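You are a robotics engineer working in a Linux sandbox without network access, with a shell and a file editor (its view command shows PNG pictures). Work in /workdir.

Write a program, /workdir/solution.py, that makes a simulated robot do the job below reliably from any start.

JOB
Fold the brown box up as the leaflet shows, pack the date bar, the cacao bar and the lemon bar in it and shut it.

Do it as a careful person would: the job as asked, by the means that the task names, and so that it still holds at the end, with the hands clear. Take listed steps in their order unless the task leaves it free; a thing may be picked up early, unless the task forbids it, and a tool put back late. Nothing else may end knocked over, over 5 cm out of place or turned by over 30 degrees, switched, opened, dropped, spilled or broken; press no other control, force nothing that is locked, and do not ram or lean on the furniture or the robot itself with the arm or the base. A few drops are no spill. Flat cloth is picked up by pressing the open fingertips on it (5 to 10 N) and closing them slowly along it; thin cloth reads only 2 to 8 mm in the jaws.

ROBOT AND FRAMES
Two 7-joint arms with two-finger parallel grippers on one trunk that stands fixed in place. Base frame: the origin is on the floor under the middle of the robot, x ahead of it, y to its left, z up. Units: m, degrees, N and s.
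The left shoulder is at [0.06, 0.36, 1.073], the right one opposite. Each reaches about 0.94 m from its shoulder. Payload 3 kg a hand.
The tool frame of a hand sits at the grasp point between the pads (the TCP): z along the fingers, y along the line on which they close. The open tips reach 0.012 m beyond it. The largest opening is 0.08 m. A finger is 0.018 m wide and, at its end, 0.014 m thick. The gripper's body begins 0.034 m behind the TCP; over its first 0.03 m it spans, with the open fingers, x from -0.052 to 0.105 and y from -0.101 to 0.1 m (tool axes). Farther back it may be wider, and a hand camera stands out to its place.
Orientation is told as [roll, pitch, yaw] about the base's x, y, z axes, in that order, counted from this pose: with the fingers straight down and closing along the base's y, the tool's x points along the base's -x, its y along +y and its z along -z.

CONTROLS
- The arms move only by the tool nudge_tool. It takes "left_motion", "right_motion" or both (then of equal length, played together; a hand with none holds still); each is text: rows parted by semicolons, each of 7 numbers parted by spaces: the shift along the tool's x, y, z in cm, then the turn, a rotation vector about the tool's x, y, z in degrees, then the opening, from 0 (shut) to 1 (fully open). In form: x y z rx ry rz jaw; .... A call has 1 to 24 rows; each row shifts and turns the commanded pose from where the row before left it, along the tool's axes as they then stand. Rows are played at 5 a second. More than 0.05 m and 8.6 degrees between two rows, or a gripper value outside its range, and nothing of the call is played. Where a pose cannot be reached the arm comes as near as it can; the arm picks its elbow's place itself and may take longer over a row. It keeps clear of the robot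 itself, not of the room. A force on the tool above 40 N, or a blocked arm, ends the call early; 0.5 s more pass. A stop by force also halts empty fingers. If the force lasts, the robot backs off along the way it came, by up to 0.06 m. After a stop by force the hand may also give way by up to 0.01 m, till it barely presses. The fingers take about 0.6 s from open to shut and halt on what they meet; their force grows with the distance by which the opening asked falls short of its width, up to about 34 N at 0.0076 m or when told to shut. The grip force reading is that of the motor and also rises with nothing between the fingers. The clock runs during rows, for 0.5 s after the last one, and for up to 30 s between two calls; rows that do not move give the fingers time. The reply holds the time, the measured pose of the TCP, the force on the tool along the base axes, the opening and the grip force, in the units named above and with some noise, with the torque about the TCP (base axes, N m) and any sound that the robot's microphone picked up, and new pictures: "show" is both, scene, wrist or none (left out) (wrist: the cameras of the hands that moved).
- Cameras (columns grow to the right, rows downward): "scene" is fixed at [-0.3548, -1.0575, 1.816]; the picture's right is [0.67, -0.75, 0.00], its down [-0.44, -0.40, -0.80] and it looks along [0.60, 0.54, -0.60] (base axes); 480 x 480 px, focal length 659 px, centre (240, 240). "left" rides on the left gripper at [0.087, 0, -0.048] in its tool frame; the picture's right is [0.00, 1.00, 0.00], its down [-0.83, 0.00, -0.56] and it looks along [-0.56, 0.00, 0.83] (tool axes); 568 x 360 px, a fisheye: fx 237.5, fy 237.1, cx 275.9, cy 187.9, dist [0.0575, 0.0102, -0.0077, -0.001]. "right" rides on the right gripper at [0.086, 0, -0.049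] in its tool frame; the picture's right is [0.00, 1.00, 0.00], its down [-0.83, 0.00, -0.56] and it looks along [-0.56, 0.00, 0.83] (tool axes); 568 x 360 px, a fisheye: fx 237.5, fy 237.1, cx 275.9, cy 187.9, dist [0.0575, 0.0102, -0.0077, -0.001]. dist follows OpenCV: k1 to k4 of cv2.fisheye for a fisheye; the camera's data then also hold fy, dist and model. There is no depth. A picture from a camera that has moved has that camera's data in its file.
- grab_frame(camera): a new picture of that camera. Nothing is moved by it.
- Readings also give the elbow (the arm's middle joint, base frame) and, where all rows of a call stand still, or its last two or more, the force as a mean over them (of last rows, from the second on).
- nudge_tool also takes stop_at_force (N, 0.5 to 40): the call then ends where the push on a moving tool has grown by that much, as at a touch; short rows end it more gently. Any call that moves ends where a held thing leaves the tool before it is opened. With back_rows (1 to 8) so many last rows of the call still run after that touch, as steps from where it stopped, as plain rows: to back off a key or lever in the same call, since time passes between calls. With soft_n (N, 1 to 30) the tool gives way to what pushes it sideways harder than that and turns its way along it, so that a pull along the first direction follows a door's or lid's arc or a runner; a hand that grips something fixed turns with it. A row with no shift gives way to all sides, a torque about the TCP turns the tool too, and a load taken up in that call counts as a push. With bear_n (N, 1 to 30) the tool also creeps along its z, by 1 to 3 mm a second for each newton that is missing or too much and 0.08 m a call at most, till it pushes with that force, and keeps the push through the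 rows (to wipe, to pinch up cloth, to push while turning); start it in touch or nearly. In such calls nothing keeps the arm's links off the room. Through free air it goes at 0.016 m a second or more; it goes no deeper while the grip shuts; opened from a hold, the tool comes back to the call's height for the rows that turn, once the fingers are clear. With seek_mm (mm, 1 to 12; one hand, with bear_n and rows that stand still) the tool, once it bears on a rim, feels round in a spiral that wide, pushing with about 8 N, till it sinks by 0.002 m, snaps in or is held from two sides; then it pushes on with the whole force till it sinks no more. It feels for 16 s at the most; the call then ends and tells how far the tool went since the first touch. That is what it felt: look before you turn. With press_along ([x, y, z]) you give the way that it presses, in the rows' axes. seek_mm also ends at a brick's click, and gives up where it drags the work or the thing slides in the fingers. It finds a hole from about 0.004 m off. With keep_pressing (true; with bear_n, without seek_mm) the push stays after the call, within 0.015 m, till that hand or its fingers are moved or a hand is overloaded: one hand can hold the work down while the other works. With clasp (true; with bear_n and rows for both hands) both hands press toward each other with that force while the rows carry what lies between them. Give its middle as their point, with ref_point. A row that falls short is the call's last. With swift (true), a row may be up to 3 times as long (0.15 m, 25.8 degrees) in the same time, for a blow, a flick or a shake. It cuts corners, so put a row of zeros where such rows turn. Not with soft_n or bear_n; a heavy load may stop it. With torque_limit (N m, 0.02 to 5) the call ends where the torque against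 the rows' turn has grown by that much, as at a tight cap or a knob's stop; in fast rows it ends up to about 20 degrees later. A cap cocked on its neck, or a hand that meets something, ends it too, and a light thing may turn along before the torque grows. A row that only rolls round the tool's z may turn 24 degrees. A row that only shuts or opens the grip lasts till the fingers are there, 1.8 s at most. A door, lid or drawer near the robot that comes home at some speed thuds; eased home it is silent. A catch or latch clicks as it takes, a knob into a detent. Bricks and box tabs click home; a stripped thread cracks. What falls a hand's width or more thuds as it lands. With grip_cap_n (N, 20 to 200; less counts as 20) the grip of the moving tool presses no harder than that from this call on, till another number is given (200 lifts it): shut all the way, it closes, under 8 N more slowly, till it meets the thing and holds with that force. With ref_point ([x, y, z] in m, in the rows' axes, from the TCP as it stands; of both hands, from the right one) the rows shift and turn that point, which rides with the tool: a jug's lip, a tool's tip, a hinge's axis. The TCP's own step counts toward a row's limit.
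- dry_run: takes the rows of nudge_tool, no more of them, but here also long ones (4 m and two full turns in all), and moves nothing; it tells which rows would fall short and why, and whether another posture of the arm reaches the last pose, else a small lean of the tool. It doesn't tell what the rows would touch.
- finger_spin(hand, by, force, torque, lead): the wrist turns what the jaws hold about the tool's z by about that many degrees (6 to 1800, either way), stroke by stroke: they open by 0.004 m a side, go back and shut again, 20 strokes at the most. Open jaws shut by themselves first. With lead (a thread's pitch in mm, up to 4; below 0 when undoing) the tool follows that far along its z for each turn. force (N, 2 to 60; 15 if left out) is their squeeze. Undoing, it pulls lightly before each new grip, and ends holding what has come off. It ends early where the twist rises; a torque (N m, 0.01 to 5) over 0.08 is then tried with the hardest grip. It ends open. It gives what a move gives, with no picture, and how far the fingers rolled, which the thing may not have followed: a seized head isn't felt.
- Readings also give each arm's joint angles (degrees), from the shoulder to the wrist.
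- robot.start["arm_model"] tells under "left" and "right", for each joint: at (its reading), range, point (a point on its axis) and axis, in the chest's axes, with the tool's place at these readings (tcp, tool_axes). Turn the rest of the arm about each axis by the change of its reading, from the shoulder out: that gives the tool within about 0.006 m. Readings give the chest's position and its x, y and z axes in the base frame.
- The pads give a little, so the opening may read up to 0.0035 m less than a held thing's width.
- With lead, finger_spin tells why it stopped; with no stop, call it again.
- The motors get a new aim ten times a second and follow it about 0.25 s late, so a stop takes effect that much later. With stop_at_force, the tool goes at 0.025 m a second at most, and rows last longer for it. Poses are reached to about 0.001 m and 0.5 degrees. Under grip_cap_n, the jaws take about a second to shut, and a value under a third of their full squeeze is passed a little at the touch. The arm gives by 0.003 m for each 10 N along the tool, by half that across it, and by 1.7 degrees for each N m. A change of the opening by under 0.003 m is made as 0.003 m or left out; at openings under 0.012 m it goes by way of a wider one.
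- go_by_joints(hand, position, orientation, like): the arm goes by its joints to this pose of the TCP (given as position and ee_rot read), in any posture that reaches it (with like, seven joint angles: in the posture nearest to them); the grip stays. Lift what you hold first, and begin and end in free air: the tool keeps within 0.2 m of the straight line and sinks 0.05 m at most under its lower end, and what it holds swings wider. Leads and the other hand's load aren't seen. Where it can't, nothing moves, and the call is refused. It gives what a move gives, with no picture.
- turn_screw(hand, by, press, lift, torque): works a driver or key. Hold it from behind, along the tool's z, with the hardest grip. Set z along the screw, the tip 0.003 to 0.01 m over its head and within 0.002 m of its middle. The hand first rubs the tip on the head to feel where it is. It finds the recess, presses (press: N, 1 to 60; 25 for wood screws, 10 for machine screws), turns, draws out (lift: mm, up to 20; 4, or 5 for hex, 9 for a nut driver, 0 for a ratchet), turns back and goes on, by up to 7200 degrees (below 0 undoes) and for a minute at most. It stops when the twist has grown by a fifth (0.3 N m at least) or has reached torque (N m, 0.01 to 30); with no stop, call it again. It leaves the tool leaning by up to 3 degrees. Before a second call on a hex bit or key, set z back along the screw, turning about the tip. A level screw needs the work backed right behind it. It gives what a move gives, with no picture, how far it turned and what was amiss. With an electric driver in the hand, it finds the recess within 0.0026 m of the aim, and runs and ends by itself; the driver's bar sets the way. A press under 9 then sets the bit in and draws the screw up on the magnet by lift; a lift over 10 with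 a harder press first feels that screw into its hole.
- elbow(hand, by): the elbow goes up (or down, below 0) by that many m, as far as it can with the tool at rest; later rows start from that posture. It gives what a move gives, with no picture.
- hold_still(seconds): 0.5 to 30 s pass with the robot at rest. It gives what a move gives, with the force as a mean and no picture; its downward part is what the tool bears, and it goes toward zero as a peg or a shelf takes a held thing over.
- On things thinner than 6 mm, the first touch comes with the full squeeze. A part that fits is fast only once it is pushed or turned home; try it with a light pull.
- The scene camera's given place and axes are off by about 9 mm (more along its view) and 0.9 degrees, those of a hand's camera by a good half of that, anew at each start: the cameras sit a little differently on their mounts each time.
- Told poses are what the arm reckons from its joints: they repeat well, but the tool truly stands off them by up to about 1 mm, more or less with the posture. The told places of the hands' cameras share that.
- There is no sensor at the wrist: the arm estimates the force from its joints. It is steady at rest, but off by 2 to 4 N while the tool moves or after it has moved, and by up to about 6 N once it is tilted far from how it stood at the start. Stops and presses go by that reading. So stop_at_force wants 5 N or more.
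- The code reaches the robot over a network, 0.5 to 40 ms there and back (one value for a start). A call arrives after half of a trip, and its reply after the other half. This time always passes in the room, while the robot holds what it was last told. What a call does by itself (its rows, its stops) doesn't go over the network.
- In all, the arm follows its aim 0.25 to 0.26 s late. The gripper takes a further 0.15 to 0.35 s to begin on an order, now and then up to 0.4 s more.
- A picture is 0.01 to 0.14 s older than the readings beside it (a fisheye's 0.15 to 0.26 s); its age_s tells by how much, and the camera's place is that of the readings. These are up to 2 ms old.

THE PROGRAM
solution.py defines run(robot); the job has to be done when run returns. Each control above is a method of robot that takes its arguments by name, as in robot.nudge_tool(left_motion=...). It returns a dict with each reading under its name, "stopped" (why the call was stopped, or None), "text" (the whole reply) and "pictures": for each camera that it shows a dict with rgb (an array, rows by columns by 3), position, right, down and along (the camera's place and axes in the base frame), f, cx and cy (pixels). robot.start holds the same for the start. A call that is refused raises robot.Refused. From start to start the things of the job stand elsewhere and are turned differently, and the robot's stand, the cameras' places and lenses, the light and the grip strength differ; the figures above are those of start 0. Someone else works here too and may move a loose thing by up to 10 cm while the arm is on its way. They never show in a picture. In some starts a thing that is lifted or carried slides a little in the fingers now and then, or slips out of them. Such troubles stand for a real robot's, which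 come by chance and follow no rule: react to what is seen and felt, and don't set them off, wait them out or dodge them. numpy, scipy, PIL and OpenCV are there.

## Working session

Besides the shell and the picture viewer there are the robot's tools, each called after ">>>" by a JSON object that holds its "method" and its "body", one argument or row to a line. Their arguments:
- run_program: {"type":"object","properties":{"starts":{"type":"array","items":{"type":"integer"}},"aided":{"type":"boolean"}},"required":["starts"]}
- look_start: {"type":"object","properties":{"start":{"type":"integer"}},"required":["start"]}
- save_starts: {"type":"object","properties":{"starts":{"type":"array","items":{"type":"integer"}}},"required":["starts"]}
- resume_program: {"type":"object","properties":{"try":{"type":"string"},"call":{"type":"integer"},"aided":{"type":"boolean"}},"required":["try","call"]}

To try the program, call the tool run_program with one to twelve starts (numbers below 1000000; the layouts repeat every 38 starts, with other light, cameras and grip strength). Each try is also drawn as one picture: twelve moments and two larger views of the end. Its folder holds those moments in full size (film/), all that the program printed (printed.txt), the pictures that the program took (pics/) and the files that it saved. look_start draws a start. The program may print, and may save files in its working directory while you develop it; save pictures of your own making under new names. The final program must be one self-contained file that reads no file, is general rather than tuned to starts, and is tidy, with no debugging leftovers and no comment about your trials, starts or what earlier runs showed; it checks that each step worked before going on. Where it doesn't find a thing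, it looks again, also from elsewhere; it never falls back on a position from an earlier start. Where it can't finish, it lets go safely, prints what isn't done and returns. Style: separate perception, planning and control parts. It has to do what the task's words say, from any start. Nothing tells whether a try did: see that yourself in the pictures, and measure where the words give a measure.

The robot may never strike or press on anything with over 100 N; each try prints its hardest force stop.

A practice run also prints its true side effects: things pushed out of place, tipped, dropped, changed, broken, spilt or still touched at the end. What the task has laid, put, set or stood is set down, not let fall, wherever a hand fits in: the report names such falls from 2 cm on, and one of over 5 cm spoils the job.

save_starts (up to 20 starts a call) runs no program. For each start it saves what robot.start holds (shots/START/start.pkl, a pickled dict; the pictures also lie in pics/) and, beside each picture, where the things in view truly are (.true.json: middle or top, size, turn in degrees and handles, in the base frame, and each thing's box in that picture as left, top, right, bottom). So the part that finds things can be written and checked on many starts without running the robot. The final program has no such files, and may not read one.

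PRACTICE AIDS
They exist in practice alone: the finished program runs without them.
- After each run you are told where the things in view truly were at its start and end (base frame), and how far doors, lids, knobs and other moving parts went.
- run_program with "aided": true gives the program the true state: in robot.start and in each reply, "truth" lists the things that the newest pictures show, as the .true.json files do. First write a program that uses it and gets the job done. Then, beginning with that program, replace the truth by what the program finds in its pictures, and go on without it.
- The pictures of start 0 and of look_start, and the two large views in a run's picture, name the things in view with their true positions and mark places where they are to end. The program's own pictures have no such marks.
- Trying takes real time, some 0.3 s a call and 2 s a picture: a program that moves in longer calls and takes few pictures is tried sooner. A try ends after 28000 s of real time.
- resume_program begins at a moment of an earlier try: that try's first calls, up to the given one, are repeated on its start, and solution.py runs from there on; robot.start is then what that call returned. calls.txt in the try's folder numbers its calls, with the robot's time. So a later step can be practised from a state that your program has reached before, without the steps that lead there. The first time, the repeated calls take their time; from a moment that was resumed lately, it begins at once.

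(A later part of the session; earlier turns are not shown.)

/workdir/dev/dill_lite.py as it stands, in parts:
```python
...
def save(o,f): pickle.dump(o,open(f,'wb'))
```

>>> {"method": "run_program", "body": {
  "starts": [140,142,143,150,114,115,116,117,118,119,120,121]
}}

```text
start 140: the program ran to its end; ended at 843 s after 422 calls; force stops 0; side effects: none; picture: runs/043_start140/film.png
truly, at the start (base frame, m): brown box middle [0.698, -0.225, 0.741], turned -176.0 degrees; date bar middle [0.605, 0.133, 0.749], turned 147.0 degrees; brown box inside top [0.698, -0.227, 0.743], turned -176.0 degrees; cacao bar middle [0.747, 0.153, 0.749], turned 119.0 degrees; lemon bar middle [0.68, 0.022, 0.749], turned 116.0 degrees; pothos cutting middle [0.669, 0.235, 0.824], turned -20.0 degrees; pothos cutting middle [0.723, 0.235, 0.824], turned 20.0 degrees; glass tube middle [0.669, 0.325, 0.813], turned -90.0 degrees; pothos cutting middle [0.777, 0.235, 0.824], turned -5.0 degrees; brown box right side middle [0.595, -0.232, 0.741], turned to 0.0 degrees (shut 90.0, open 0.0); glass tube middle [0.723, 0.325, 0.813], turned -90.0 degrees; brown box right back ear middle [0.601, -0.324, 0.741], turned to 0.0 degrees (shut 90.0, open 0.0); cutting holder middle [0.75, 0.235, 0.777], turned -90.0 degrees; brown box right front ear middle [0.588, -0.137, 0.741], turned to -0.0 degrees (shut 90.0, open 0.0); pothos cutting middle [0.831, 0.235, 0.824], turned 10.0 degrees; glass tube middle [0.777, 0.325, 0.813], turned -90.0 degrees
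truly, at the end (base frame, m): brown box middle [0.606, -0.144, 0.741], turned 163.0 degrees; date bar middle [0.557, -0.128, 0.752], turned 161.0 degrees; brown box inside top [0.606, -0.146, 0.743], turned 163.0 degrees; cacao bar middle [0.606, -0.145, 0.752], turned 163.0 degrees; lemon bar middle [0.656, -0.161, 0.752], turned 163.0 degrees; pothos cutting middle [0.669, 0.235, 0.824], turned -20.0 degrees; pothos cutting middle [0.723, 0.235, 0.824], turned 20.0 degrees; glass tube middle [0.669, 0.325, 0.813], turned -90.0 degrees; glass tube middle [0.723, 0.325, 0.813], turned -90.0 degrees; cutting holder middle [0.75, 0.235, 0.777], turned -90.0 degrees; pothos cutting middle [0.777, 0.235, 0.824], turned -5.0 degrees; brown box wall top middle [0.626, -0.079, 0.785], turned to 86.8 degrees (shut 90.0, open 0.0); brown box front wall middle [0.627, -0.075, 0.763], turned to 89.3 degrees (shut 90.0, open 0.0); glass tube middle [0.777, 0.325, 0.813], turned -90.0 degrees; brown box inner wall middle [0.625, -0.082, 0.764], turned to 92.3 degrees (shut 90.0, open 0.0); tube holder middle [0.75, 0.325, 0.755], turned -90.0 degrees
truly, parts that move: brown box right side turns from 90 (shut) to 0 (open) degrees: 0 at the start, 0 to 134.7 on the way, 89.9 at the end; brown box right back ear turns from 90 (shut) to 0 (open) degrees: 0 at the start, -1 to 172.1 on the way, 89.4 at the end; brown box right front ear turns from 90 (shut) to 0 (open) degrees: -0 at the start, -1 to 172 on the way, 89.5 at the end; brown box right lid wing turns from 90 (shut) to 0 (open) degrees: 0 at the start, 0 to 172 on the way, 87.9 at the end; brown box back wall turns from 90 (shut) to 0 (open) degrees: -0 at the start, -1.1 to 90.6 on the way, 87.7 at the end; brown box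 front wall turns from 90 (shut) to 0 (open) degrees: -0 at the start, -0.1 to 92.9 on the way, 89.3 at the end; brown box left side turns from 90 (shut) to 0 (open) degrees: 0 at the start, 0 to 137 on the way, 89.6 at the end; brown box wall top turns from 90 (shut) to 0 (open) degrees: -0 at the start, -0 to 97.1 on the way, 86.8 at the end

start 142: the program ran to its end; ended at 765 s after 398 calls; force stops 0; side effects: none; picture: runs/043_start142/film.png
truly, at the start (base frame, m): brown box middle [0.675, -0.139, 0.741], turned 172.0 degrees; date bar middle [0.665, 0.169, 0.749], turned 80.0 degrees; brown box inside top [0.674, -0.141, 0.743], turned 172.0 degrees; cacao bar middle [0.762, 0.066, 0.749], turned 70.0 degrees; lemon bar middle [0.769, 0.19, 0.749], turned 7.0 degrees; pothos cutting middle [0.669, 0.285, 0.824], turned -20.0 degrees; pothos cutting middle [0.723, 0.285, 0.824], turned 20.0 degrees; glass tube middle [0.669, 0.375, 0.813], turned -90.0 degrees; brown box right lid wing middle [0.557, -0.309, 0.741], turned to 0.0 degrees (shut 90.0, open 0.0); brown box right back ear middle [0.56, -0.217, 0.741], turned to 0.0 degrees (shut 90.0, open 0.0); glass tube middle [0.723, 0.375, 0.813], turned -90.0 degrees; pothos cutting middle [0.777, 0.285, 0.824], turned -5.0 degrees; brown box lid middle [0.649, -0.319, 0.741], turned to 0.0 degrees (shut 90.0, open 0.0); brown box back wall middle [0.662, -0.232, 0.741], turned to -0.0 degrees (shut 90.0, open 0.0); cutting holder middle [0.75, 0.285, 0.777], turned -90.0 degrees; brown box lid flap middle [0.638, -0.402, 0.741], turned to 0.0 degrees (shut 90.0, open 0.0)
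truly, at the end (base frame, m): brown box middle [0.606, -0.144, 0.741], turned 163.0 degrees; date bar middle [0.558, -0.126, 0.752], turned -20.0 degrees; brown box inside top [0.606, -0.145, 0.743], turned 163.0 degrees; cacao bar middle [0.657, -0.162, 0.752], turned -19.0 degrees; lemon bar middle [0.608, -0.143, 0.752], turned -17.0 degrees; pothos cutting middle [0.669, 0.285, 0.824], turned -20.0 degrees; pothos cutting middle [0.723, 0.285, 0.824], turned 20.0 degrees; glass tube middle [0.669, 0.375, 0.813], turned -90.0 degrees; cutting holder middle [0.75, 0.285, 0.777], turned -90.0 degrees; pothos cutting middle [0.777, 0.285, 0.824], turned -5.0 degrees; glass tube middle [0.723, 0.375, 0.813], turned -90.0 degrees; brown box wall top middle [0.626, -0.078, 0.785], turned to 88.7 degrees (shut 90.0, open 0.0); brown box front wall middle [0.627, -0.075, 0.763], turned to 89.3 degrees (shut 90.0, open 0.0); brown box inner wall middle [0.625, -0.082, 0.763], turned to 90.3 degrees (shut 90.0, open 0.0); brown box right side middle [0.528, -0.12, 0.763], turned to 89.8 degrees (shut 90.0, open 0.0); brown box right lid wing middle [0.531, -0.126, 0.767], turned to 88.5 degrees (shut 90.0, open 0.0)
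truly, parts that move: brown box right lid wing turns from 90 (shut) to 0 (open) degrees: 0 at the start, 0 to 172 on the way, 88.5 at the end; brown box right back ear turns from 90 (shut) to 0 (open) degrees: 0 at the start, -4.1 to 172 on the way, 90.6 at the end; brown box lid turns from 90 (shut) to 0 (open) degrees: 0 at the start, -2.2 to 93.8 on the way, 93.8 at the end; brown box back wall turns from 90 (shut) to 0 (open) degrees: -0 at the start, -1.1 to 90.6 on the way, 87.3 at the end; brown box lid flap turns from 90 (shut) to 0 (open) degrees: 0 at the start, 0 to 123.4 on the way, 85.7 at the end; brown box right front ear turns from 90 (shut) to 0 (open) degrees: -0 at the start, -4.1 to 172 on the way, 89.5 at the end; brown box inner wall turns from 90 (shut) to 0 (open) degrees: 0 at the start, 0 to 106.4 on the way, 90.3 at the end; brown box right side turns from 90 (shut) to 0 (open) degrees: 0 at the start, 0 to 136.8 on the way, 89.8 at the end

start 143: the program ran to its end; ended at 755 s after 398 calls; force stops 0; side effects: none; picture: runs/043_start143/film.png
truly, at the start (base frame, m): brown box middle [0.671, -0.227, 0.741], turned -177.0 degrees; date bar middle [0.635, 0.196, 0.749], turned -116.0 degrees; brown box inside top [0.672, -0.228, 0.743], turned -177.0 degrees; cacao bar middle [0.736, 0.06, 0.749], turned 152.0 degrees; lemon bar middle [0.592, 0.098, 0.749], turned 50.0 degrees; brown box right back ear middle [0.573, -0.324, 0.741], turned to 0.0 degrees (shut 90.0, open 0.0); brown box back wall middle [0.676, -0.32, 0.741], turned to -0.0 degrees (shut 90.0, open 0.0); brown box right side middle [0.568, -0.232, 0.741], turned to 0.0 degrees (shut 90.0, open 0.0); brown box right lid wing middle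 [0.588, -0.415, 0.741], turned to 0.0 degrees (shut 90.0, open 0.0); brown box lid middle [0.68, -0.408, 0.741], turned to 0.0 degrees (shut 90.0, open 0.0); brown box left back ear middle [0.779, -0.314, 0.741], turned to 0.0 degrees (shut 90.0, open 0.0); pothos cutting middle [0.669, 0.285, 0.824], turned -20.0 degrees; brown box left lid wing middle [0.774, -0.406, 0.741], turned to 0.0 degrees (shut 90.0, open 0.0); brown box lid flap middle [0.685, -0.491, 0.741], turned to 0.0 degrees (shut 90.0, open 0.0); brown box left side middle [0.774, -0.222, 0.741], turned to 0.0 degrees (shut 90.0, open 0.0); brown box right front ear middle [0.564, -0.137, 0.741], turned to -0.0 degrees (shut 90.0, open 0.0)
truly, at the end (base frame, m): brown box middle [0.605, -0.143, 0.741], turned 163.0 degrees; date bar middle [0.557, -0.125, 0.752], turned 160.0 degrees; brown box inside top [0.605, -0.144, 0.743], turned 163.0 degrees; cacao bar middle [0.656, -0.159, 0.752], turned 162.0 degrees; lemon bar middle [0.606, -0.14, 0.752], turned -17.0 degrees; pothos cutting middle [0.669, 0.285, 0.824], turned -20.0 degrees; pothos cutting middle [0.723, 0.285, 0.824], turned 20.0 degrees; cutting holder middle [0.75, 0.285, 0.777], turned -90.0 degrees; pothos cutting middle [0.777, 0.285, 0.824], turned -5.0 degrees; glass tube middle [0.723, 0.375, 0.813], turned -90.0 degrees; brown box wall top middle [0.625, -0.077, 0.785], turned to 87.0 degrees (shut 90.0, open 0.0); brown box front wall middle [0.626, -0.074, 0.763], turned to 89.3 degrees (shut 90.0, open 0.0); brown box inner wall middle [0.624, -0.081, 0.764], turned to 92.0 degrees (shut 90.0, open 0.0); brown box lid flap middle [0.623, -0.085, 0.762], turned to 84.7 degrees (shut 90.0, open 0.0); brown box right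 side middle [0.527, -0.119, 0.763], turned to 89.6 degrees (shut 90.0, open 0.0); brown box right lid wing middle [0.53, -0.125, 0.766], turned to 88.4 degrees (shut 90.0, open 0.0)
truly, parts that move: brown box right back ear turns from 90 (shut) to 0 (open) degrees: 0 at the start, -0.1 to 172 on the way, 89.4 at the end; brown box back wall turns from 90 (shut) to 0 (open) degrees: -0 at the start, -1.3 to 90.7 on the way, 87.4 at the end; brown box right side turns from 90 (shut) to 0 (open) degrees: 0 at the start, 0 to 133.5 on the way, 89.6 at the end; brown box right lid wing turns from 90 (shut) to 0 (open) degrees: 0 at the start, 0 to 172 on the way, 88.4 at the end; brown box lid turns from 90 (shut) to 0 (open) degrees: 0 at the start, -2 to 94.9 on the way, 94.9 at the end; brown box left back ear turns from 90 (shut) to 0 (open) degrees: 0 at the start, -5.1 to 172 on the way, 89.7 at the end; brown box left lid wing turns from 90 (shut) to 0 (open) degrees: 0 at the start, 0 to 172 on the way, 88.7 at the end; brown box lid flap turns from 90 (shut) to 0 (open) degrees: 0 at the start, 0 to 124 on the way, 84.7 at the end

start 150: the program ran to its end; ended at 824 s after 427 calls; force stops 1, the hardest at 40 N; side effects: none; picture: runs/043_start150/film.png
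truly, at the start (base frame, m): brown box middle [0.668, -0.15, 0.741], turned -169.0 degrees; date bar middle [0.756, 0.111, 0.749], turned 89.0 degrees; brown box inside top [0.668, -0.152, 0.743], turned -169.0 degrees; cacao bar middle [0.605, 0.166, 0.749], turned 158.0 degrees; lemon bar middle [0.713, 0.239, 0.749], turned 98.0 degrees; pothos cutting middle [0.669, 0.335, 0.824], turned -20.0 degrees; pothos cutting middle [0.723, 0.335, 0.824], turned 20.0 degrees; glass tube middle [0.669, 0.425, 0.813], turned -90.0 degrees; pothos cutting middle [0.777, 0.335, 0.824], turned -5.0 degrees; cutting holder middle [0.75, 0.335, 0.777], turned -90.0 degrees; glass tube middle [0.723, 0.425, 0.813], turned -90.0 degrees; pothos cutting middle [0.831, 0.335, 0.824], turned 10.0 degrees; glass tube middle [0.777, 0.425, 0.813], turned -90.0 degrees; tube holder middle [0.75, 0.425, 0.755], turned -90.0 degrees; brown box right back ear middle [0.585, -0.261, 0.741], turned to 0.0 degrees (shut 90.0, open 0.0); brown box right side middle [0.566, -0.17, 0.741], turned to 0.0 degrees (shut 90.0, open 0.0)
truly, at the end (base frame, m): brown box middle [0.605, -0.144, 0.741], turned 163.0 degrees; brown box inside top [0.605, -0.146, 0.743], turned 163.0 degrees; lemon bar middle [0.606, -0.143, 0.752], turned -17.0 degrees; pothos cutting middle [0.669, 0.335, 0.824], turned -20.0 degrees; pothos cutting middle [0.723, 0.335, 0.824], turned 20.0 degrees; glass tube middle [0.669, 0.425, 0.813], turned -90.0 degrees; brown box wall top middle [0.625, -0.078, 0.785], turned to 89.0 degrees (shut 90.0, open 0.0); brown box front wall middle [0.626, -0.075, 0.763], turned to 89.3 degrees (shut 90.0, open 0.0); cutting holder middle [0.75, 0.335, 0.777], turned -90.0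 degrees; pothos cutting middle [0.777, 0.335, 0.824], turned -5.0 degrees; brown box inner wall middle [0.624, -0.082, 0.763], turned to 90.0 degrees (shut 90.0, open 0.0); brown box right side middle [0.527, -0.12, 0.763], turned to 89.7 degrees (shut 90.0, open 0.0); brown box right lid wing middle [0.53, -0.126, 0.767], turned to 88.5 degrees (shut 90.0, open 0.0); glass tube middle [0.723, 0.425, 0.813], turned -90.0 degrees; brown box lid middle [0.603, -0.151, 0.784], turned to 93.6 degrees (shut 90.0, open 0.0); brown box back wall middle [0.584, -0.213, 0.763], turned to 87.2 degrees (shut 90.0, open 0.0)
truly, parts that move: brown box right back ear turns from 90 (shut) to 0 (open) degrees: 0 at the start, -0.1 to 172 on the way, 89.9 at the end; brown box right side turns from 90 (shut) to 0 (open) degrees: 0 at the start, 0 to 133.1 on the way, 89.7 at the end; brown box inner wall turns from 90 (shut) to 0 (open) degrees: 0 at the start, 0 to 109.2 on the way, 90 at the end; brown box wall top turns from 90 (shut) to 0 (open) degrees: -0 at the start, -0 to 97.7 on the way, 89 at the end; brown box right front ear turns from 90 (shut) to 0 (open) degrees: -0 at the start, -0.1 to 172 on the way, 89.5 at the end; brown box front wall turns from 90 (shut) to 0 (open) degrees: -0 at the start, -0.1 to 93.2 on the way, 89.3 at the end; brown box back wall turns from 90 (shut) to 0 (open) degrees: -0 at the start, -1.3 to 90.6 on the way, 87.2 at the end; brown box left side turns from 90 (shut) to 0 (open) degrees: 0 at the start, 0 to 136.6 on the way, 89.4 at the end

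start 114: the program ran to its end; ended at 790 s after 419 calls; force stops 1, the hardest at 40 N; side effects: none; picture: runs/043_start114/film.png
truly, at the start (base frame, m): brown box middle [0.694, -0.196, 0.741], turned 168.0 degrees; date bar middle [0.584, 0.208, 0.749], turned -11.0 degrees; brown box inside top [0.694, -0.198, 0.743], turned 168.0 degrees; cacao bar middle [0.698, 0.083, 0.749], turned 39.0 degrees; lemon bar middle [0.734, 0.194, 0.749], turned 77.0 degrees; pothos cutting middle [0.669, 0.285, 0.824], turned -20.0 degrees; pothos cutting middle [0.723, 0.285, 0.824], turned 20.0 degrees; glass tube middle [0.669, 0.375, 0.813], turned -90.0 degrees; brown box right back ear middle [0.575, -0.266, 0.741], turned to 0.0 degrees (shut 90.0, open 0.0); pothos cutting middle [0.777, 0.285, 0.824], turned -5.0 degrees; glass tube middle [0.723, 0.375, 0.813], turned -90.0 degrees; cutting holder middle [0.75, 0.285, 0.777], turned -90.0 degrees; brown box right side middle [0.593, -0.176, 0.741], turned to 0.0 degrees (shut 90.0, open 0.0); brown box right lid wing middle [0.566, -0.358, 0.741], turned to 0.0 degrees (shut 90.0, open 0.0); brown box back wall middle [0.675, -0.288, 0.741], turned to -0.0 degrees (shut 90.0, open 0.0); brown box lid middle [0.658, -0.374, 0.741], turned to 0.0 degrees (shut 90.0, open 0.0)
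truly, at the end (base frame, m): brown box middle [0.606, -0.143, 0.741], turned 163.0 degrees; date bar middle [0.556, -0.127, 0.752], turned -17.0 degrees; brown box inside top [0.605, -0.145, 0.743], turned 163.0 degrees; cacao bar middle [0.656, -0.161, 0.752], turned -23.0 degrees; lemon bar middle [0.606, -0.143, 0.752], turned -18.0 degrees; pothos cutting middle [0.669, 0.285, 0.824], turned -20.0 degrees; pothos cutting middle [0.723, 0.285, 0.824], turned 20.0 degrees; glass tube middle [0.669, 0.375, 0.813], turned -90.0 degrees; cutting holder middle [0.75, 0.285, 0.777], turned -90.0 degrees; pothos cutting middle [0.777, 0.285, 0.824], turned -5.0 degrees; glass tube middle [0.723, 0.375, 0.813], turned -90.0 degrees; brown box wall top middle [0.626, -0.077, 0.785], turned to 86.9 degrees (shut 90.0, open 0.0); brown box front wall middle [0.627, -0.074, 0.763], turned to 89.3 degrees (shut 90.0, open 0.0); brown box inner wall middle [0.625, -0.081, 0.764], turned to 92.1 degrees (shut 90.0, open 0.0); brown box right side middle [0.528, -0.119, 0.763], turned to 89.6 degrees (shut 90.0, open 0.0); brown box right lid wing middle [0.531, -0.124, 0.765], turned to 87.9 degrees (shut 90.0, open 0.0)
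truly, parts that move: brown box right back ear turns from 90 (shut) to 0 (open) degrees: 0 at the start, -1.5 to 172 on the way, 89.6 at the end; brown box right side turns from 90 (shut) to 0 (open) degrees: 0 at the start, 0 to 135.2 on the way, 89.6 at the end; brown box right lid wing turns from 90 (shut) to 0 (open) degrees: 0 at the start, 0 to 172 on the way, 87.9 at the end; brown box back wall turns from 90 (shut) to 0 (open) degrees: -0 at the start, -1.2 to 90.7 on the way, 88 at the end; brown box lid turns from 90 (shut) to 0 (open) degrees: 0 at the start, -2.5 to 94.6 on the way, 94.6 at the end; brown box right front ear turns from 90 (shut) to 0 (open) degrees: -0 at the start, -1.4 to 172 on the way, 89.5 at the end; brown box front wall turns from 90 (shut) to 0 (open) degrees: -0 at the start, -0 to 92.6 on the way, 89.3 at the end; brown box left side turns from 90 (shut) to 0 (open) degrees: 0 at the start, 0 to 137.6 on the way, 89.5 at the end

start 115: the program ran to its end; ended at 789 s after 413 calls; force stops 1, the hardest at 40 N; side effects: none; picture: runs/043_start115/film.png
truly, at the start (base frame, m): brown box middle [0.642, -0.163, 0.741], turned 176.0 degrees; date bar middle [0.613, 0.154, 0.749], turned 143.0 degrees; brown box inside top [0.642, -0.164, 0.743], turned 176.0 degrees; cacao bar middle [0.695, 0.129, 0.749], turned 174.0 degrees; lemon bar middle [0.808, 0.141, 0.749], turned -93.0 degrees; pothos cutting middle [0.669, 0.285, 0.824], turned -20.0 degrees; brown box right side middle [0.539, -0.156, 0.741], turned to 0.0 degrees (shut 90.0, open 0.0); brown box right front ear middle [0.546, -0.061, 0.741], turned to -0.0 degrees (shut 90.0, open 0.0); pothos cutting middle [0.723, 0.285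, 0.824], turned 20.0 degrees; brown box right back ear middle [0.533, -0.248, 0.741], turned to 0.0 degrees (shut 90.0, open 0.0); glass tube middle [0.669, 0.375, 0.813], turned -90.0 degrees; brown box front wall middle [0.648, -0.07, 0.741], turned to -0.0 degrees (shut 90.0, open 0.0); brown box back wall middle [0.636, -0.256, 0.741], turned to -0.0 degrees (shut 90.0, open 0.0); pothos cutting middle [0.777, 0.285, 0.824], turned -5.0 degrees; brown box wall top middle [0.65, -0.045, 0.741], turned to -0.0 degrees (shut 90.0, open 0.0); brown box inner wall middle [0.652, -0.02, 0.741], turned to 0.0 degrees (shut 90.0, open 0.0)
truly, at the end (base frame, m): brown box middle [0.606, -0.14, 0.741], turned 162.0 degrees; brown box inside top [0.605, -0.141, 0.743], turned 162.0 degrees; lemon bar middle [0.606, -0.139, 0.752], turned 162.0 degrees; pothos cutting middle [0.669, 0.285, 0.824], turned -20.0 degrees; pothos cutting middle [0.723, 0.285, 0.824], turned 20.0 degrees; glass tube middle [0.669, 0.375, 0.813], turned -90.0 degrees; cutting holder middle [0.75, 0.285, 0.777], turned -90.0 degrees; pothos cutting middle [0.777, 0.285, 0.824], turned -5.0 degrees; brown box wall top middle [0.627, -0.074, 0.785], turned to 89.3 degrees (shut 90.0, open 0.0); glass tube middle [0.723, 0.375, 0.813], turned -90.0 degrees; brown box front wall middle [0.628, -0.071, 0.763], turned to 89.3 degrees (shut 90.0, open 0.0); brown box inner wall middle [0.625, -0.078, 0.763], turned to 89.8 degrees (shut 90.0, open 0.0); brown box right side middle [0.528, -0.115, 0.763], turned to 90.0 degrees (shut 90.0, open 0.0); glass tube middle [0.777, 0.375, 0.813], turned -90.0 degrees; pothos cutting middle [0.831, 0.285, 0.824], turned 10.0 degrees; tube holder middle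 [0.75, 0.375, 0.755], turned -90.0 degrees
truly, parts that move: brown box right side turns from 90 (shut) to 0 (open) degrees: 0 at the start, 0 to 135.7 on the way, 90 at the end; brown box right front ear turns from 90 (shut) to 0 (open) degrees: -0 at the start, -1.8 to 172 on the way, 89.5 at the end; brown box right back ear turns from 90 (shut) to 0 (open) degrees: 0 at the start, -1.8 to 172 on the way, 89.5 at the end; brown box front wall turns from 90 (shut) to 0 (open) degrees: -0 at the start, -0 to 92.4 on the way, 89.3 at the end; brown box back wall turns from 90 (shut) to 0 (open) degrees: -0 at the start, -1.1 to 90.6 on the way, 87.4 at the end; brown box wall top turns from 90 (shut) to 0 (open) degrees: -0 at the start, -0 to 97.7 on the way, 89.3 at the end; brown box inner wall turns from 90 (shut) to 0 (open) degrees: 0 at the start, 0 to 104.7 on the way, 89.8 at the end; brown box right lid wing turns from 90 (shut) to 0 (open) degrees: 0 at the start, 0 to 172 on the way, 87.8 at the end

start 116: the program ran to its end; ended at 740 s after 392 calls; force stops 0; side effects: none; picture: runs/043_start116/film.png
truly, at the start (base frame, m): brown box middle [0.679, -0.195, 0.741], turned -170.0 degrees; date bar middle [0.604, 0.109, 0.749], turned 53.0 degrees; brown box inside top [0.679, -0.196, 0.743], turned -170.0 degrees; cacao bar middle [0.699, 0.087, 0.749], turned 9.0 degrees; lemon bar middle [0.816, 0.107, 0.749], turned 55.0 degrees; brown box right back ear middle [0.594, -0.304, 0.741], turned to 0.0 degrees (shut 90.0, open 0.0); brown box right side middle [0.577, -0.212, 0.741], turned to 0.0 degrees (shut 90.0, open 0.0); brown box right lid wing middle [0.619, -0.392, 0.741], turned to 0.0 degrees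 (shut 90.0, open 0.0); brown box back wall middle [0.695, -0.287, 0.741], turned to -0.0 degrees (shut 90.0, open 0.0); brown box lid middle [0.71, -0.373, 0.741], turned to 0.0 degrees (shut 90.0, open 0.0); pothos cutting middle [0.669, 0.285, 0.824], turned -20.0 degrees; brown box right front ear middle [0.561, -0.119, 0.741], turned to -0.0 degrees (shut 90.0, open 0.0); pothos cutting middle [0.723, 0.285, 0.824], turned 20.0 degrees; brown box lid flap middle [0.725, -0.456, 0.741], turned to 0.0 degrees (shut 90.0, open 0.0); brown box front wall middle [0.663, -0.103, 0.741], turned to -0.0 degrees (shut 90.0, open 0.0); brown box left back ear middle [0.796, -0.268, 0.741], turned to 0.0 degrees (shut 90.0, open 0.0)
truly, at the end (base frame, m): brown box middle [0.606, -0.142, 0.741], turned 164.0 degrees; date bar middle [0.557, -0.127, 0.752], turned -18.0 degrees; brown box inside top [0.606, -0.144, 0.743], turned 164.0 degrees; cacao bar middle [0.656, -0.159, 0.752], turned -15.0 degrees; lemon bar middle [0.608, -0.141, 0.752], turned -17.0 degrees; pothos cutting middle [0.669, 0.285, 0.824], turned -20.0 degrees; pothos cutting middle [0.723, 0.285, 0.824], turned 20.0 degrees; glass tube middle [0.669, 0.375, 0.813], turned -90.0 degrees; cutting holder middle [0.75, 0.285, 0.777], turned -90.0 degrees; pothos cutting middle [0.777, 0.285, 0.824], turned -5.0 degrees; glass tube middle [0.723, 0.375, 0.813], turned -90.0 degrees; brown box wall top middle [0.626, -0.076, 0.785], turned to 89.2 degrees (shut 90.0, open 0.0); brown box front wall middle [0.627, -0.073, 0.763], turned to 89.3 degrees (shut 90.0, open 0.0); brown box inner wall middle [0.625, -0.08, 0.763], turned to 89.9 degrees (shut 90.0, open 0.0); brown box right side middle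 [0.528, -0.119, 0.763], turned to 89.7 degrees (shut 90.0, open 0.0); glass tube middle [0.777, 0.375, 0.813], turned -90.0 degrees
truly, parts that move: brown box right back ear turns from 90 (shut) to 0 (open) degrees: 0 at the start, -1.6 to 172 on the way, 89.4 at the end; brown box right side turns from 90 (shut) to 0 (open) degrees: 0 at the start, 0 to 135.2 on the way, 89.7 at the end; brown box right lid wing turns from 90 (shut) to 0 (open) degrees: 0 at the start, 0 to 172 on the way, 87.7 at the end; brown box back wall turns from 90 (shut) to 0 (open) degrees: -0 at the start, -1.2 to 90.7 on the way, 87.4 at the end; brown box lid turns from 90 (shut) to 0 (open) degrees: 0 at the start, -2.3 to 95.3 on the way, 95.3 at the end; brown box right front ear turns from 90 (shut) to 0 (open) degrees: -0 at the start, -1.6 to 172 on the way, 89.5 at the end; brown box lid flap turns from 90 (shut) to 0 (open) degrees: 0 at the start, 0 to 122.6 on the way, 84.3 at the end; brown box front wall turns from 90 (shut) to 0 (open) degrees: -0 at the start, -0.1 to 92.3 on the way, 89.3 at the end

start 117: the program ran to its end; ended at 756 s after 411 calls; force stops 1, the hardest at 40 N; side effects: none; picture: runs/043_start117/film.png
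truly, at the start (base frame, m): brown box middle [0.736, -0.271, 0.741], turned 151.0 degrees; date bar middle [0.596, 0.132, 0.749], turned 150.0 degrees; brown box inside top [0.736, -0.273, 0.743], turned 151.0 degrees; cacao bar middle [0.81, 0.029, 0.749], turned 3.0 degrees; lemon bar middle [0.609, 0.006, 0.749], turned 179.0 degrees; pothos cutting middle [0.669, 0.235, 0.824], turned -20.0 degrees; pothos cutting middle [0.723, 0.235, 0.824], turned 20.0 degrees; pothos cutting middle [0.777, 0.235, 0.824], turned -5.0 degrees; pothos cutting middle [0.831, 0.235, 0.824], turned 10.0 degrees; cutting holder middle [0.75, 0.235, 0.777], turned -90.0 degrees; glass tube middle [0.669, 0.325, 0.813], turned -90.0 degrees; glass tube middle [0.723, 0.325, 0.813], turned -90.0 degrees; glass tube middle [0.777, 0.325, 0.813], turned -90.0 degrees; brown box right lid wing middle [0.565, -0.386, 0.741], turned to 0.0 degrees (shut 90.0, open 0.0); brown box right back ear middle [0.601, -0.302, 0.741], turned to 0.0 degrees (shut 90.0, open 0.0); glass tube middle [0.831, 0.325, 0.813], turned -90.0 degrees
truly, at the end (base frame, m): brown box middle [0.606, -0.16, 0.741], turned 163.0 degrees; date bar middle [0.557, -0.146, 0.752], turned 165.0 degrees; brown box inside top [0.606, -0.162, 0.743], turned 163.0 degrees; cacao bar middle [0.66, -0.177, 0.752], turned -18.0 degrees; lemon bar middle [0.609, -0.158, 0.752], turned 162.0 degrees; pothos cutting middle [0.669, 0.235, 0.824], turned -20.0 degrees; pothos cutting middle [0.723, 0.235, 0.824], turned 20.0 degrees; glass tube middle [0.669, 0.325, 0.813], turned -90.0 degrees; glass tube middle [0.723, 0.325, 0.813], turned -90.0 degrees; cutting holder middle [0.75, 0.235, 0.777], turned -90.0 degrees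; pothos cutting middle [0.777, 0.235, 0.824], turned -5.0 degrees; glass tube middle [0.777, 0.325, 0.813], turned -90.0 degrees; brown box wall top middle [0.627, -0.095, 0.785], turned to 86.9 degrees (shut 90.0, open 0.0); tube holder middle [0.75, 0.325, 0.755], turned -90.0 degrees; brown box front wall middle [0.628, -0.092, 0.763], turned to 89.3 degrees (shut 90.0, open 0.0); brown box inner wall middle [0.626, -0.098, 0.764], turned to 92.2 degrees (shut 90.0, open 0.0)
truly, parts that move: brown box right lid wing turns from 90 (shut) to 0 (open) degrees: 0 at the start, 0 to 172 on the way, 88 at the end; brown box right back ear turns from 90 (shut) to 0 (open) degrees: 0 at the start, -4 to 172 on the way, 89.4 at the end; brown box right side turns from 90 (shut) to 0 (open) degrees: 0 at the start, 0 to 137 on the way, 89.7 at the end; brown box back wall turns from 90 (shut) to 0 (open) degrees: -0 at the start, -1.3 to 90.7 on the way, 87.5 at the end; brown box lid turns from 90 (shut) to 0 (open) degrees: 0 at the start, -1.2 to 95.4 on the way, 95.4 at the end; brown box front wall turns from 90 (shut) to 0 (open) degrees: -0 at the start, -0 to 92.7 on the way, 89.3 at the end; brown box right front ear turns from 90 (shut) to 0 (open) degrees: -0 at the start, -4 to 172 on the way, 89.5 at the end; brown box left back ear turns from 90 (shut) to 0 (open) degrees: 0 at the start, -4.1 to 172 on the way, 89.9 at the end

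start 118: the program ran to its end; ended at 813 s after 435 calls; force stops 0; side effects: none; picture: runs/043_start118/film.png
truly, at the start (base frame, m): brown box middle [0.693, -0.174, 0.741], turned 157.0 degrees; date bar middle [0.615, 0.105, 0.749], turned 111.0 degrees; brown box inside top [0.692, -0.176, 0.743], turned 157.0 degrees; cacao bar middle [0.739, 0.027, 0.749], turned -111.0 degrees; lemon bar middle [0.846, 0.04, 0.749], turned -31.0 degrees; pothos cutting middle [0.669, 0.185, 0.824], turned -20.0 degrees; pothos cutting middle [0.723, 0.185, 0.824], turned 20.0 degrees; glass tube middle [0.669, 0.275, 0.813], turned -90.0 degrees; pothos cutting middle [0.777, 0.185, 0.824], turned -5.0 degrees; glass tube middle [0.723, 0.275, 0.813], turned -90.0 degrees; cutting holder middle [0.75, 0.185, 0.777], turned -90.0 degrees; pothos cutting middle [0.831, 0.185, 0.824], turned 10.0 degrees; glass tube middle [0.777, 0.275, 0.813], turned -90.0 degrees; brown box right lid wing middle [0.536, -0.308, 0.741], turned to 0.0 degrees (shut 90.0, open 0.0); brown box right back ear middle [0.562, -0.22, 0.741], turned to 0.0 degrees (shut 90.0, open 0.0); tube holder middle [0.75, 0.275, 0.755], turned -90.0 degrees
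truly, at the end (base frame, m): brown box middle [0.605, -0.145, 0.741], turned 163.0 degrees; date bar middle [0.557, -0.126, 0.752], turned 153.0 degrees; brown box inside top [0.605, -0.147, 0.743], turned 163.0 degrees; cacao bar middle [0.656, -0.161, 0.752], turned 164.0 degrees; lemon bar middle [0.606, -0.144, 0.752], turned -17.0 degrees; pothos cutting middle [0.669, 0.185, 0.824], turned -20.0 degrees; glass tube middle [0.669, 0.275, 0.813], turned -90.0 degrees; pothos cutting middle [0.723, 0.185, 0.824], turned 20.0 degrees; glass tube middle [0.723, 0.275, 0.813], turned -90.0 degrees; cutting holder middle [0.75, 0.185, 0.777], turned -90.0 degrees; pothos cutting middle [0.777, 0.185, 0.824], turned -5.0 degrees; glass tube middle [0.777, 0.275, 0.813], turned -90.0 degrees; tube holder middle [0.75, 0.275, 0.755], turned -90.0 degrees; brown box wall top middle [0.625, -0.079, 0.785], turned to 89.0 degrees (shut 90.0, open 0.0); brown box front wall middle [0.626, -0.076, 0.763], turned to 89.3 degrees (shut 90.0, open 0.0); brown box inner wall middle [0.624, -0.083, 0.763], turned to 90.0 degrees (shut 90.0, open 0.0)
truly, parts that move: brown box right lid wing turns from 90 (shut) to 0 (open) degrees: 0 at the start, 0 to 172 on the way, 87.5 at the end; brown box right back ear turns from 90 (shut) to 0 (open) degrees: 0 at the start, -3.7 to 172 on the way, 89.4 at the end; brown box lid turns from 90 (shut) to 0 (open) degrees: 0 at the start, -1.6 to 94.9 on the way, 94.9 at the end; brown box back wall turns from 90 (shut) to 0 (open) degrees: -0 at the start, -0.9 to 90.7 on the way, 87.5 at the end; brown box right side turns from 90 (shut) to 0 (open) degrees: 0 at the start, 0 to 136.6 on the way, 89.7 at the end; brown box front wall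 turns from 90 (shut) to 0 (open) degrees: -0 at the start, -0.1 to 91.8 on the way, 89.3 at the end; brown box left side turns from 90 (shut) to 0 (open) degrees: 0 at the start, 0 to 137.6 on the way, 89.6 at the end; brown box left back ear turns from 90 (shut) to 0 (open) degrees: 0 at the start, -5.3 to 172 on the way, 89.8 at the end

start 119: the program ran to its end; ended at 747 s after 395 calls; force stops 0; side effects: none; picture: runs/043_start119/film.png
truly, at the start (base frame, m): brown box middle [0.661, -0.07, 0.741], turned -159.0 degrees; date bar middle [0.581, 0.14, 0.749], turned 176.0 degrees; brown box inside top [0.662, -0.071, 0.743], turned -159.0 degrees; cacao bar middle [0.737, 0.201, 0.749], turned -140.0 degrees; lemon bar middle [0.613, 0.265, 0.749], turned -60.0 degrees; pothos cutting middle [0.669, 0.385, 0.824], turned -20.0 degrees; pothos cutting middle [0.723, 0.385, 0.824], turned 20.0 degrees; brown box right side middle [0.565, -0.107, 0.741], turned to 0.0 degrees (shut 90.0, open 0.0); glass tube middle [0.669, 0.475, 0.813], turned -90.0 degrees; brown box right back ear middle [0.599, -0.194, 0.741], turned to 0.0 degrees (shut 90.0, open 0.0); brown box right front ear middle [0.531, -0.018, 0.741], turned to -0.0 degrees (shut 90.0, open 0.0); glass tube middle [0.723, 0.475, 0.813], turned -90.0 degrees; pothos cutting middle [0.777, 0.385, 0.824], turned -5.0 degrees; brown box back wall middle [0.695, -0.157, 0.741], turned to -0.0 degrees (shut 90.0, open 0.0); brown box right lid wing middle [0.641, -0.275, 0.741], turned to 0.0 degrees (shut 90.0, open 0.0); cutting holder middle [0.75, 0.385, 0.777], turned -90.0 degrees
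truly, at the end (base frame, m): brown box middle [0.606, -0.144, 0.741], turned 163.0 degrees; date bar middle [0.557, -0.13, 0.752], turned 163.0 degrees; brown box inside top [0.606, -0.146, 0.743], turned 163.0 degrees; cacao bar middle [0.663, -0.161, 0.752], turned 164.0 degrees; lemon bar middle [0.609, -0.147, 0.752], turned -16.0 degrees; pothos cutting middle [0.669, 0.385, 0.824], turned -20.0 degrees; pothos cutting middle [0.723, 0.385, 0.824], turned 20.0 degrees; brown box wall top middle [0.626, -0.079, 0.785], turned to 86.4 degrees (shut 90.0, open 0.0); brown box front wall middle [0.627, -0.076, 0.763], turned to 89.3 degrees (shut 90.0, open 0.0); brown box inner wall middle [0.625, -0.082, 0.764], turned to 92.7 degrees (shut 90.0, open 0.0); brown box lid flap middle [0.623, -0.087, 0.761], turned to 84.8 degrees (shut 90.0, open 0.0); brown box right side middle [0.528, -0.121, 0.763], turned to 89.8 degrees (shut 90.0, open 0.0); brown box right lid wing middle [0.53, -0.127, 0.765], turned to 87.7 degrees (shut 90.0, open 0.0); cutting holder middle [0.75, 0.385, 0.777], turned -90.0 degrees; pothos cutting middle [0.777, 0.385, 0.824], turned -5.0 degrees; glass tube middle [0.669, 0.475, 0.813], turned -90.0 degrees
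truly, parts that move: brown box right side turns from 90 (shut) to 0 (open) degrees: 0 at the start, 0 to 134.6 on the way, 89.8 at the end; brown box right back ear turns from 90 (shut) to 0 (open) degrees: 0 at the start, -0.6 to 172 on the way, 89.4 at the end; brown box right front ear turns from 90 (shut) to 0 (open) degrees: -0 at the start, -0.6 to 172 on the way, 89.5 at the end; brown box back wall turns from 90 (shut) to 0 (open) degrees: -0 at the start, -1 to 90.7 on the way, 87.7 at the end; brown box right lid wing turns from 90 (shut) to 0 (open) degrees: 0 at the start, 0 to 172 on the way, 87.7 at the end; brown box inner wall turns from 90 (shut) to 0 (open) degrees: 0 at the start, 0 to 100.1 on the way, 92.7 at the end; brown box wall top turns from 90 (shut) to 0 (open) degrees: -0 at the start, -0 to 97.2 on the way, 86.4 at the end; brown box front wall turns from 90 (shut) to 0 (open) degrees: -0 at the start, -0.1 to 92.9 on the way, 89.3 at the end

start 120: the program ran to its end; ended at 770 s after 408 calls; force stops 0; side effects: none; picture: runs/043_start120/film.png
truly, at the start (base frame, m): brown box middle [0.687, -0.125, 0.741], turned -172.0 degrees; date bar middle [0.588, 0.235, 0.749], turned 34.0 degrees; brown box inside top [0.687, -0.127, 0.743], turned -172.0 degrees; cacao bar middle [0.818, 0.144, 0.749], turned 149.0 degrees; lemon bar middle [0.701, 0.098, 0.749], turned 104.0 degrees; pothos cutting middle [0.669, 0.335, 0.824], turned -20.0 degrees; pothos cutting middle [0.723, 0.335, 0.824], turned 20.0 degrees; glass tube middle [0.669, 0.425, 0.813], turned -90.0 degrees; pothos cutting middle [0.777, 0.335, 0.824], turned -5.0 degrees; brown box right back ear middle [0.598, -0.231, 0.741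], turned to 0.0 degrees (shut 90.0, open 0.0); glass tube middle [0.723, 0.425, 0.813], turned -90.0 degrees; brown box right side middle [0.585, -0.139, 0.741], turned to 0.0 degrees (shut 90.0, open 0.0); cutting holder middle [0.75, 0.335, 0.777], turned -90.0 degrees; brown box right lid wing middle [0.621, -0.32, 0.741], turned to 0.0 degrees (shut 90.0, open 0.0); pothos cutting middle [0.831, 0.335, 0.824], turned 10.0 degrees; glass tube middle [0.777, 0.425, 0.813], turned -90.0 degrees
truly, at the end (base frame, m): brown box middle [0.608, -0.145, 0.741], turned 163.0 degrees; date bar middle [0.554, -0.13, 0.752], turned -17.0 degrees; brown box inside top [0.607, -0.146, 0.743], turned 163.0 degrees; cacao bar middle [0.655, -0.162, 0.752], turned 164.0 degrees; lemon bar middle [0.604, -0.146, 0.752], turned -17.0 degrees; pothos cutting middle [0.669, 0.335, 0.824], turned -20.0 degrees; pothos cutting middle [0.723, 0.335, 0.824], turned 20.0 degrees; glass tube middle [0.669, 0.425, 0.813], turned -90.0 degrees; brown box wall top middle [0.627, -0.079, 0.785], turned to 87.9 degrees (shut 90.0, open 0.0); brown box front wall middle [0.628, -0.076, 0.763], turned to 89.3 degrees (shut 90.0, open 0.0); cutting holder middle [0.75, 0.335, 0.777], turned -90.0 degrees; pothos cutting middle [0.777, 0.335, 0.824], turned -5.0 degrees; brown box inner wall middle [0.626, -0.083, 0.764], turned to 91.2 degrees (shut 90.0, open 0.0); brown box right side middle [0.529, -0.121, 0.763], turned to 89.6 degrees (shut 90.0, open 0.0); glass tube middle [0.723, 0.425, 0.813], turned -90.0 degrees; brown box back wall middle [0.587, -0.214, 0.763], turned to 88.0 degrees (shut 90.0, open 0.0)
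truly, parts that move: brown box right back ear turns from 90 (shut) to 0 (open) degrees: 0 at the start, -0.1 to 172 on the way, 89.8 at the end; brown box right side turns from 90 (shut) to 0 (open) degrees: 0 at the start, 0 to 133.6 on the way, 89.6 at the end; brown box right lid wing turns from 90 (shut) to 0 (open) degrees: 0 at the start, 0 to 172 on the way, 87.7 at the end; brown box inner wall turns from 90 (shut) to 0 (open) degrees: 0 at the start, 0 to 99.8 on the way, 91.2 at the end; brown box right front ear turns from 90 (shut) to 0 (open) degrees: -0 at the start, -0.1 to 172 on the way, 89.5 at the end; brown box wall top turns from 90 (shut) to 0 (open) degrees: -0 at the start, -0 to 97.9 on the way, 87.9 at the end; brown box back wall turns from 90 (shut) to 0 (open) degrees: -0 at the start, -1.4 to 90.7 on the way, 88 at the end; brown box front wall turns from 90 (shut) to 0 (open) degrees: -0 at the start, -0.1 to 92.3 on the way, 89.3 at the end

start 121: the program ran to its end; ended at 840 s after 454 calls; force stops 0; side effects: none; picture: runs/043_start121/film.png
truly, at the start (base frame, m): brown box middle [0.678, -0.197, 0.741], turned -163.0 degrees; date bar middle [0.577, 0.057, 0.749], turned 29.0 degrees; brown box inside top [0.679, -0.198, 0.743], turned -163.0 degrees; cacao bar middle [0.733, 0.074, 0.749], turned -79.0 degrees; lemon bar middle [0.852, 0.159, 0.749], turned 53.0 degrees; pothos cutting middle [0.669, 0.285, 0.824], turned -20.0 degrees; brown box right side middle [0.58, -0.228, 0.741], turned to 0.0 degrees (shut 90.0, open 0.0); brown box right back ear middle [0.608, -0.316, 0.741], turned to 0.0 degrees (shut 90.0, open 0.0); brown box back wall middle [0.706, -0.286, 0.741], turned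 to -0.0 degrees (shut 90.0, open 0.0); glass tube middle [0.669, 0.375, 0.813], turned -90.0 degrees; pothos cutting middle [0.723, 0.285, 0.824], turned 20.0 degrees; brown box right front ear middle [0.551, -0.137, 0.741], turned to -0.0 degrees (shut 90.0, open 0.0); brown box right lid wing middle [0.645, -0.4, 0.741], turned to 0.0 degrees (shut 90.0, open 0.0); brown box front wall middle [0.65, -0.108, 0.741], turned to -0.0 degrees (shut 90.0, open 0.0); brown box lid middle [0.733, -0.37, 0.741], turned to 0.0 degrees (shut 90.0, open 0.0); brown box wall top middle [0.643, -0.084, 0.741], turned to -0.0 degrees (shut 90.0, open 0.0)
truly, at the end (base frame, m): brown box middle [0.607, -0.14, 0.741], turned 163.0 degrees; date bar middle [0.556, -0.122, 0.752], turned -21.0 degrees; brown box inside top [0.606, -0.141, 0.743], turned 163.0 degrees; cacao bar middle [0.655, -0.157, 0.752], turned 161.0 degrees; lemon bar middle [0.605, -0.14, 0.752], turned -17.0 degrees; pothos cutting middle [0.669, 0.285, 0.824], turned -20.0 degrees; pothos cutting middle [0.723, 0.285, 0.824], turned 20.0 degrees; cutting holder middle [0.75, 0.285, 0.777], turned -90.0 degrees; pothos cutting middle [0.777, 0.285, 0.824], turned -5.0 degrees; brown box wall top middle [0.627, -0.074, 0.785], turned to 88.9 degrees (shut 90.0, open 0.0); glass tube middle [0.723, 0.375, 0.813], turned -90.0 degrees; brown box front wall middle [0.628, -0.071, 0.763], turned to 89.3 degrees (shut 90.0, open 0.0); brown box inner wall middle [0.626, -0.078, 0.763], turned to 90.1 degrees (shut 90.0, open 0.0); brown box right side middle [0.529, -0.116, 0.763], turned to 89.7 degrees (shut 90.0, open 0.0); glass tube middle [0.777, 0.375, 0.813], turned -90.0 degrees; pothos cutting middle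 [0.831, 0.285, 0.824], turned 10.0 degrees
truly, parts that move: brown box right side turns from 90 (shut) to 0 (open) degrees: 0 at the start, 0 to 130.2 on the way, 89.7 at the end; brown box right back ear turns from 90 (shut) to 0 (open) degrees: 0 at the start, 0 to 172 on the way, 89.4 at the end; brown box back wall turns from 90 (shut) to 0 (open) degrees: -0 at the start, -1.6 to 90.7 on the way, 87.4 at the end; brown box right front ear turns from 90 (shut) to 0 (open) degrees: -0 at the start, -0 to 172 on the way, 89.5 at the end; brown box right lid wing turns from 90 (shut) to 0 (open) degrees: 0 at the start, 0 to 172 on the way, 87.7 at the end; brown box front wall turns from 90 (shut) to 0 (open) degrees: -0 at the start, -0.1 to 92.5 on the way, 89.3 at the end; brown box lid turns from 90 (shut) to 0 (open) degrees: 0 at the start, -2.4 to 95.4 on the way, 95.4 at the end; brown box wall top turns from 90 (shut) to 0 (open) degrees: -0 at the start, -0 to 97.9 on the way, 88.9 at the end
```

```bash
cd /workdir/runs; cp /workdir/solution.py /workdir/dev/final_043.py; wc -c 043_*/printed.txt | tail -13; ls 043_start150 043_start150/film; grep -v -E "nudge_tool$|grab_frame$" 043_*/calls.txt | head; python3 - <<'E'
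import glob
from PIL import Image, ImageDraw
ds=sorted(glob.glob('/workdir/runs/043_start*'))
W,H=340,216
sheet=Image.new('RGB',(W*6,H*4))
for i,d in enumerate(ds):
    ps=sorted(glob.glob(d+'/pics/*_right.png'))
    for k,p in enumerate(ps[-2:]):
        im=Image.open(p).convert('RGB').crop((104,20,464,248)).resize((W,H)); ImageDraw.Draw(im).text((4,4),d[-3:]+' '+p[-13:-10],fill=(255,0,0))
        sheet.paste(im,((i%3*2+k)*W,i//3*H))
sheet.save('/tmp/ends.png')
E
```

```text
0 043_start114/printed.txt
0 043_start115/printed.txt
0 043_start116/printed.txt
0 043_start117/printed.txt
0 043_start118/printed.txt
0 043_start119/printed.txt
0 043_start120/printed.txt
0 043_start121/printed.txt
0 043_start140/printed.txt
0 043_start142/printed.txt
0 043_start143/printed.txt
0 043_start150/printed.txt
0 total
043_start150:
calls.txt
film
film.png
pics
printed.txt
solution.py

043_start150/film:
00_0s.png
01_40s.png
02_66s.png
03_101s.png
04_151s.png
05_190s.png
06_267s.png
07_335s.png
08_465s.png
09_645s.png
10_717s.png
11_824s.png
043_start114/calls.txt:121 209.1 s go_by_joints
043_start115/calls.txt:103 184.1 s go_by_joints
043_start115/calls.txt:242 471.7 s go_by_joints
043_start116/calls.txt:103 185.7 s go_by_joints
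043_start117/calls.txt:118 203.8 s go_by_joints
043_start118/calls.txt:103 186.9 s go_by_joints
043_start119/calls.txt:196 380.5 s go_by_joints
043_start120/calls.txt:112 196.9 s go_by_joints
043_start121/calls.txt:103 185.5 s go_by_joints
043_start140/calls.txt:103 182.7 s go_by_joints
```

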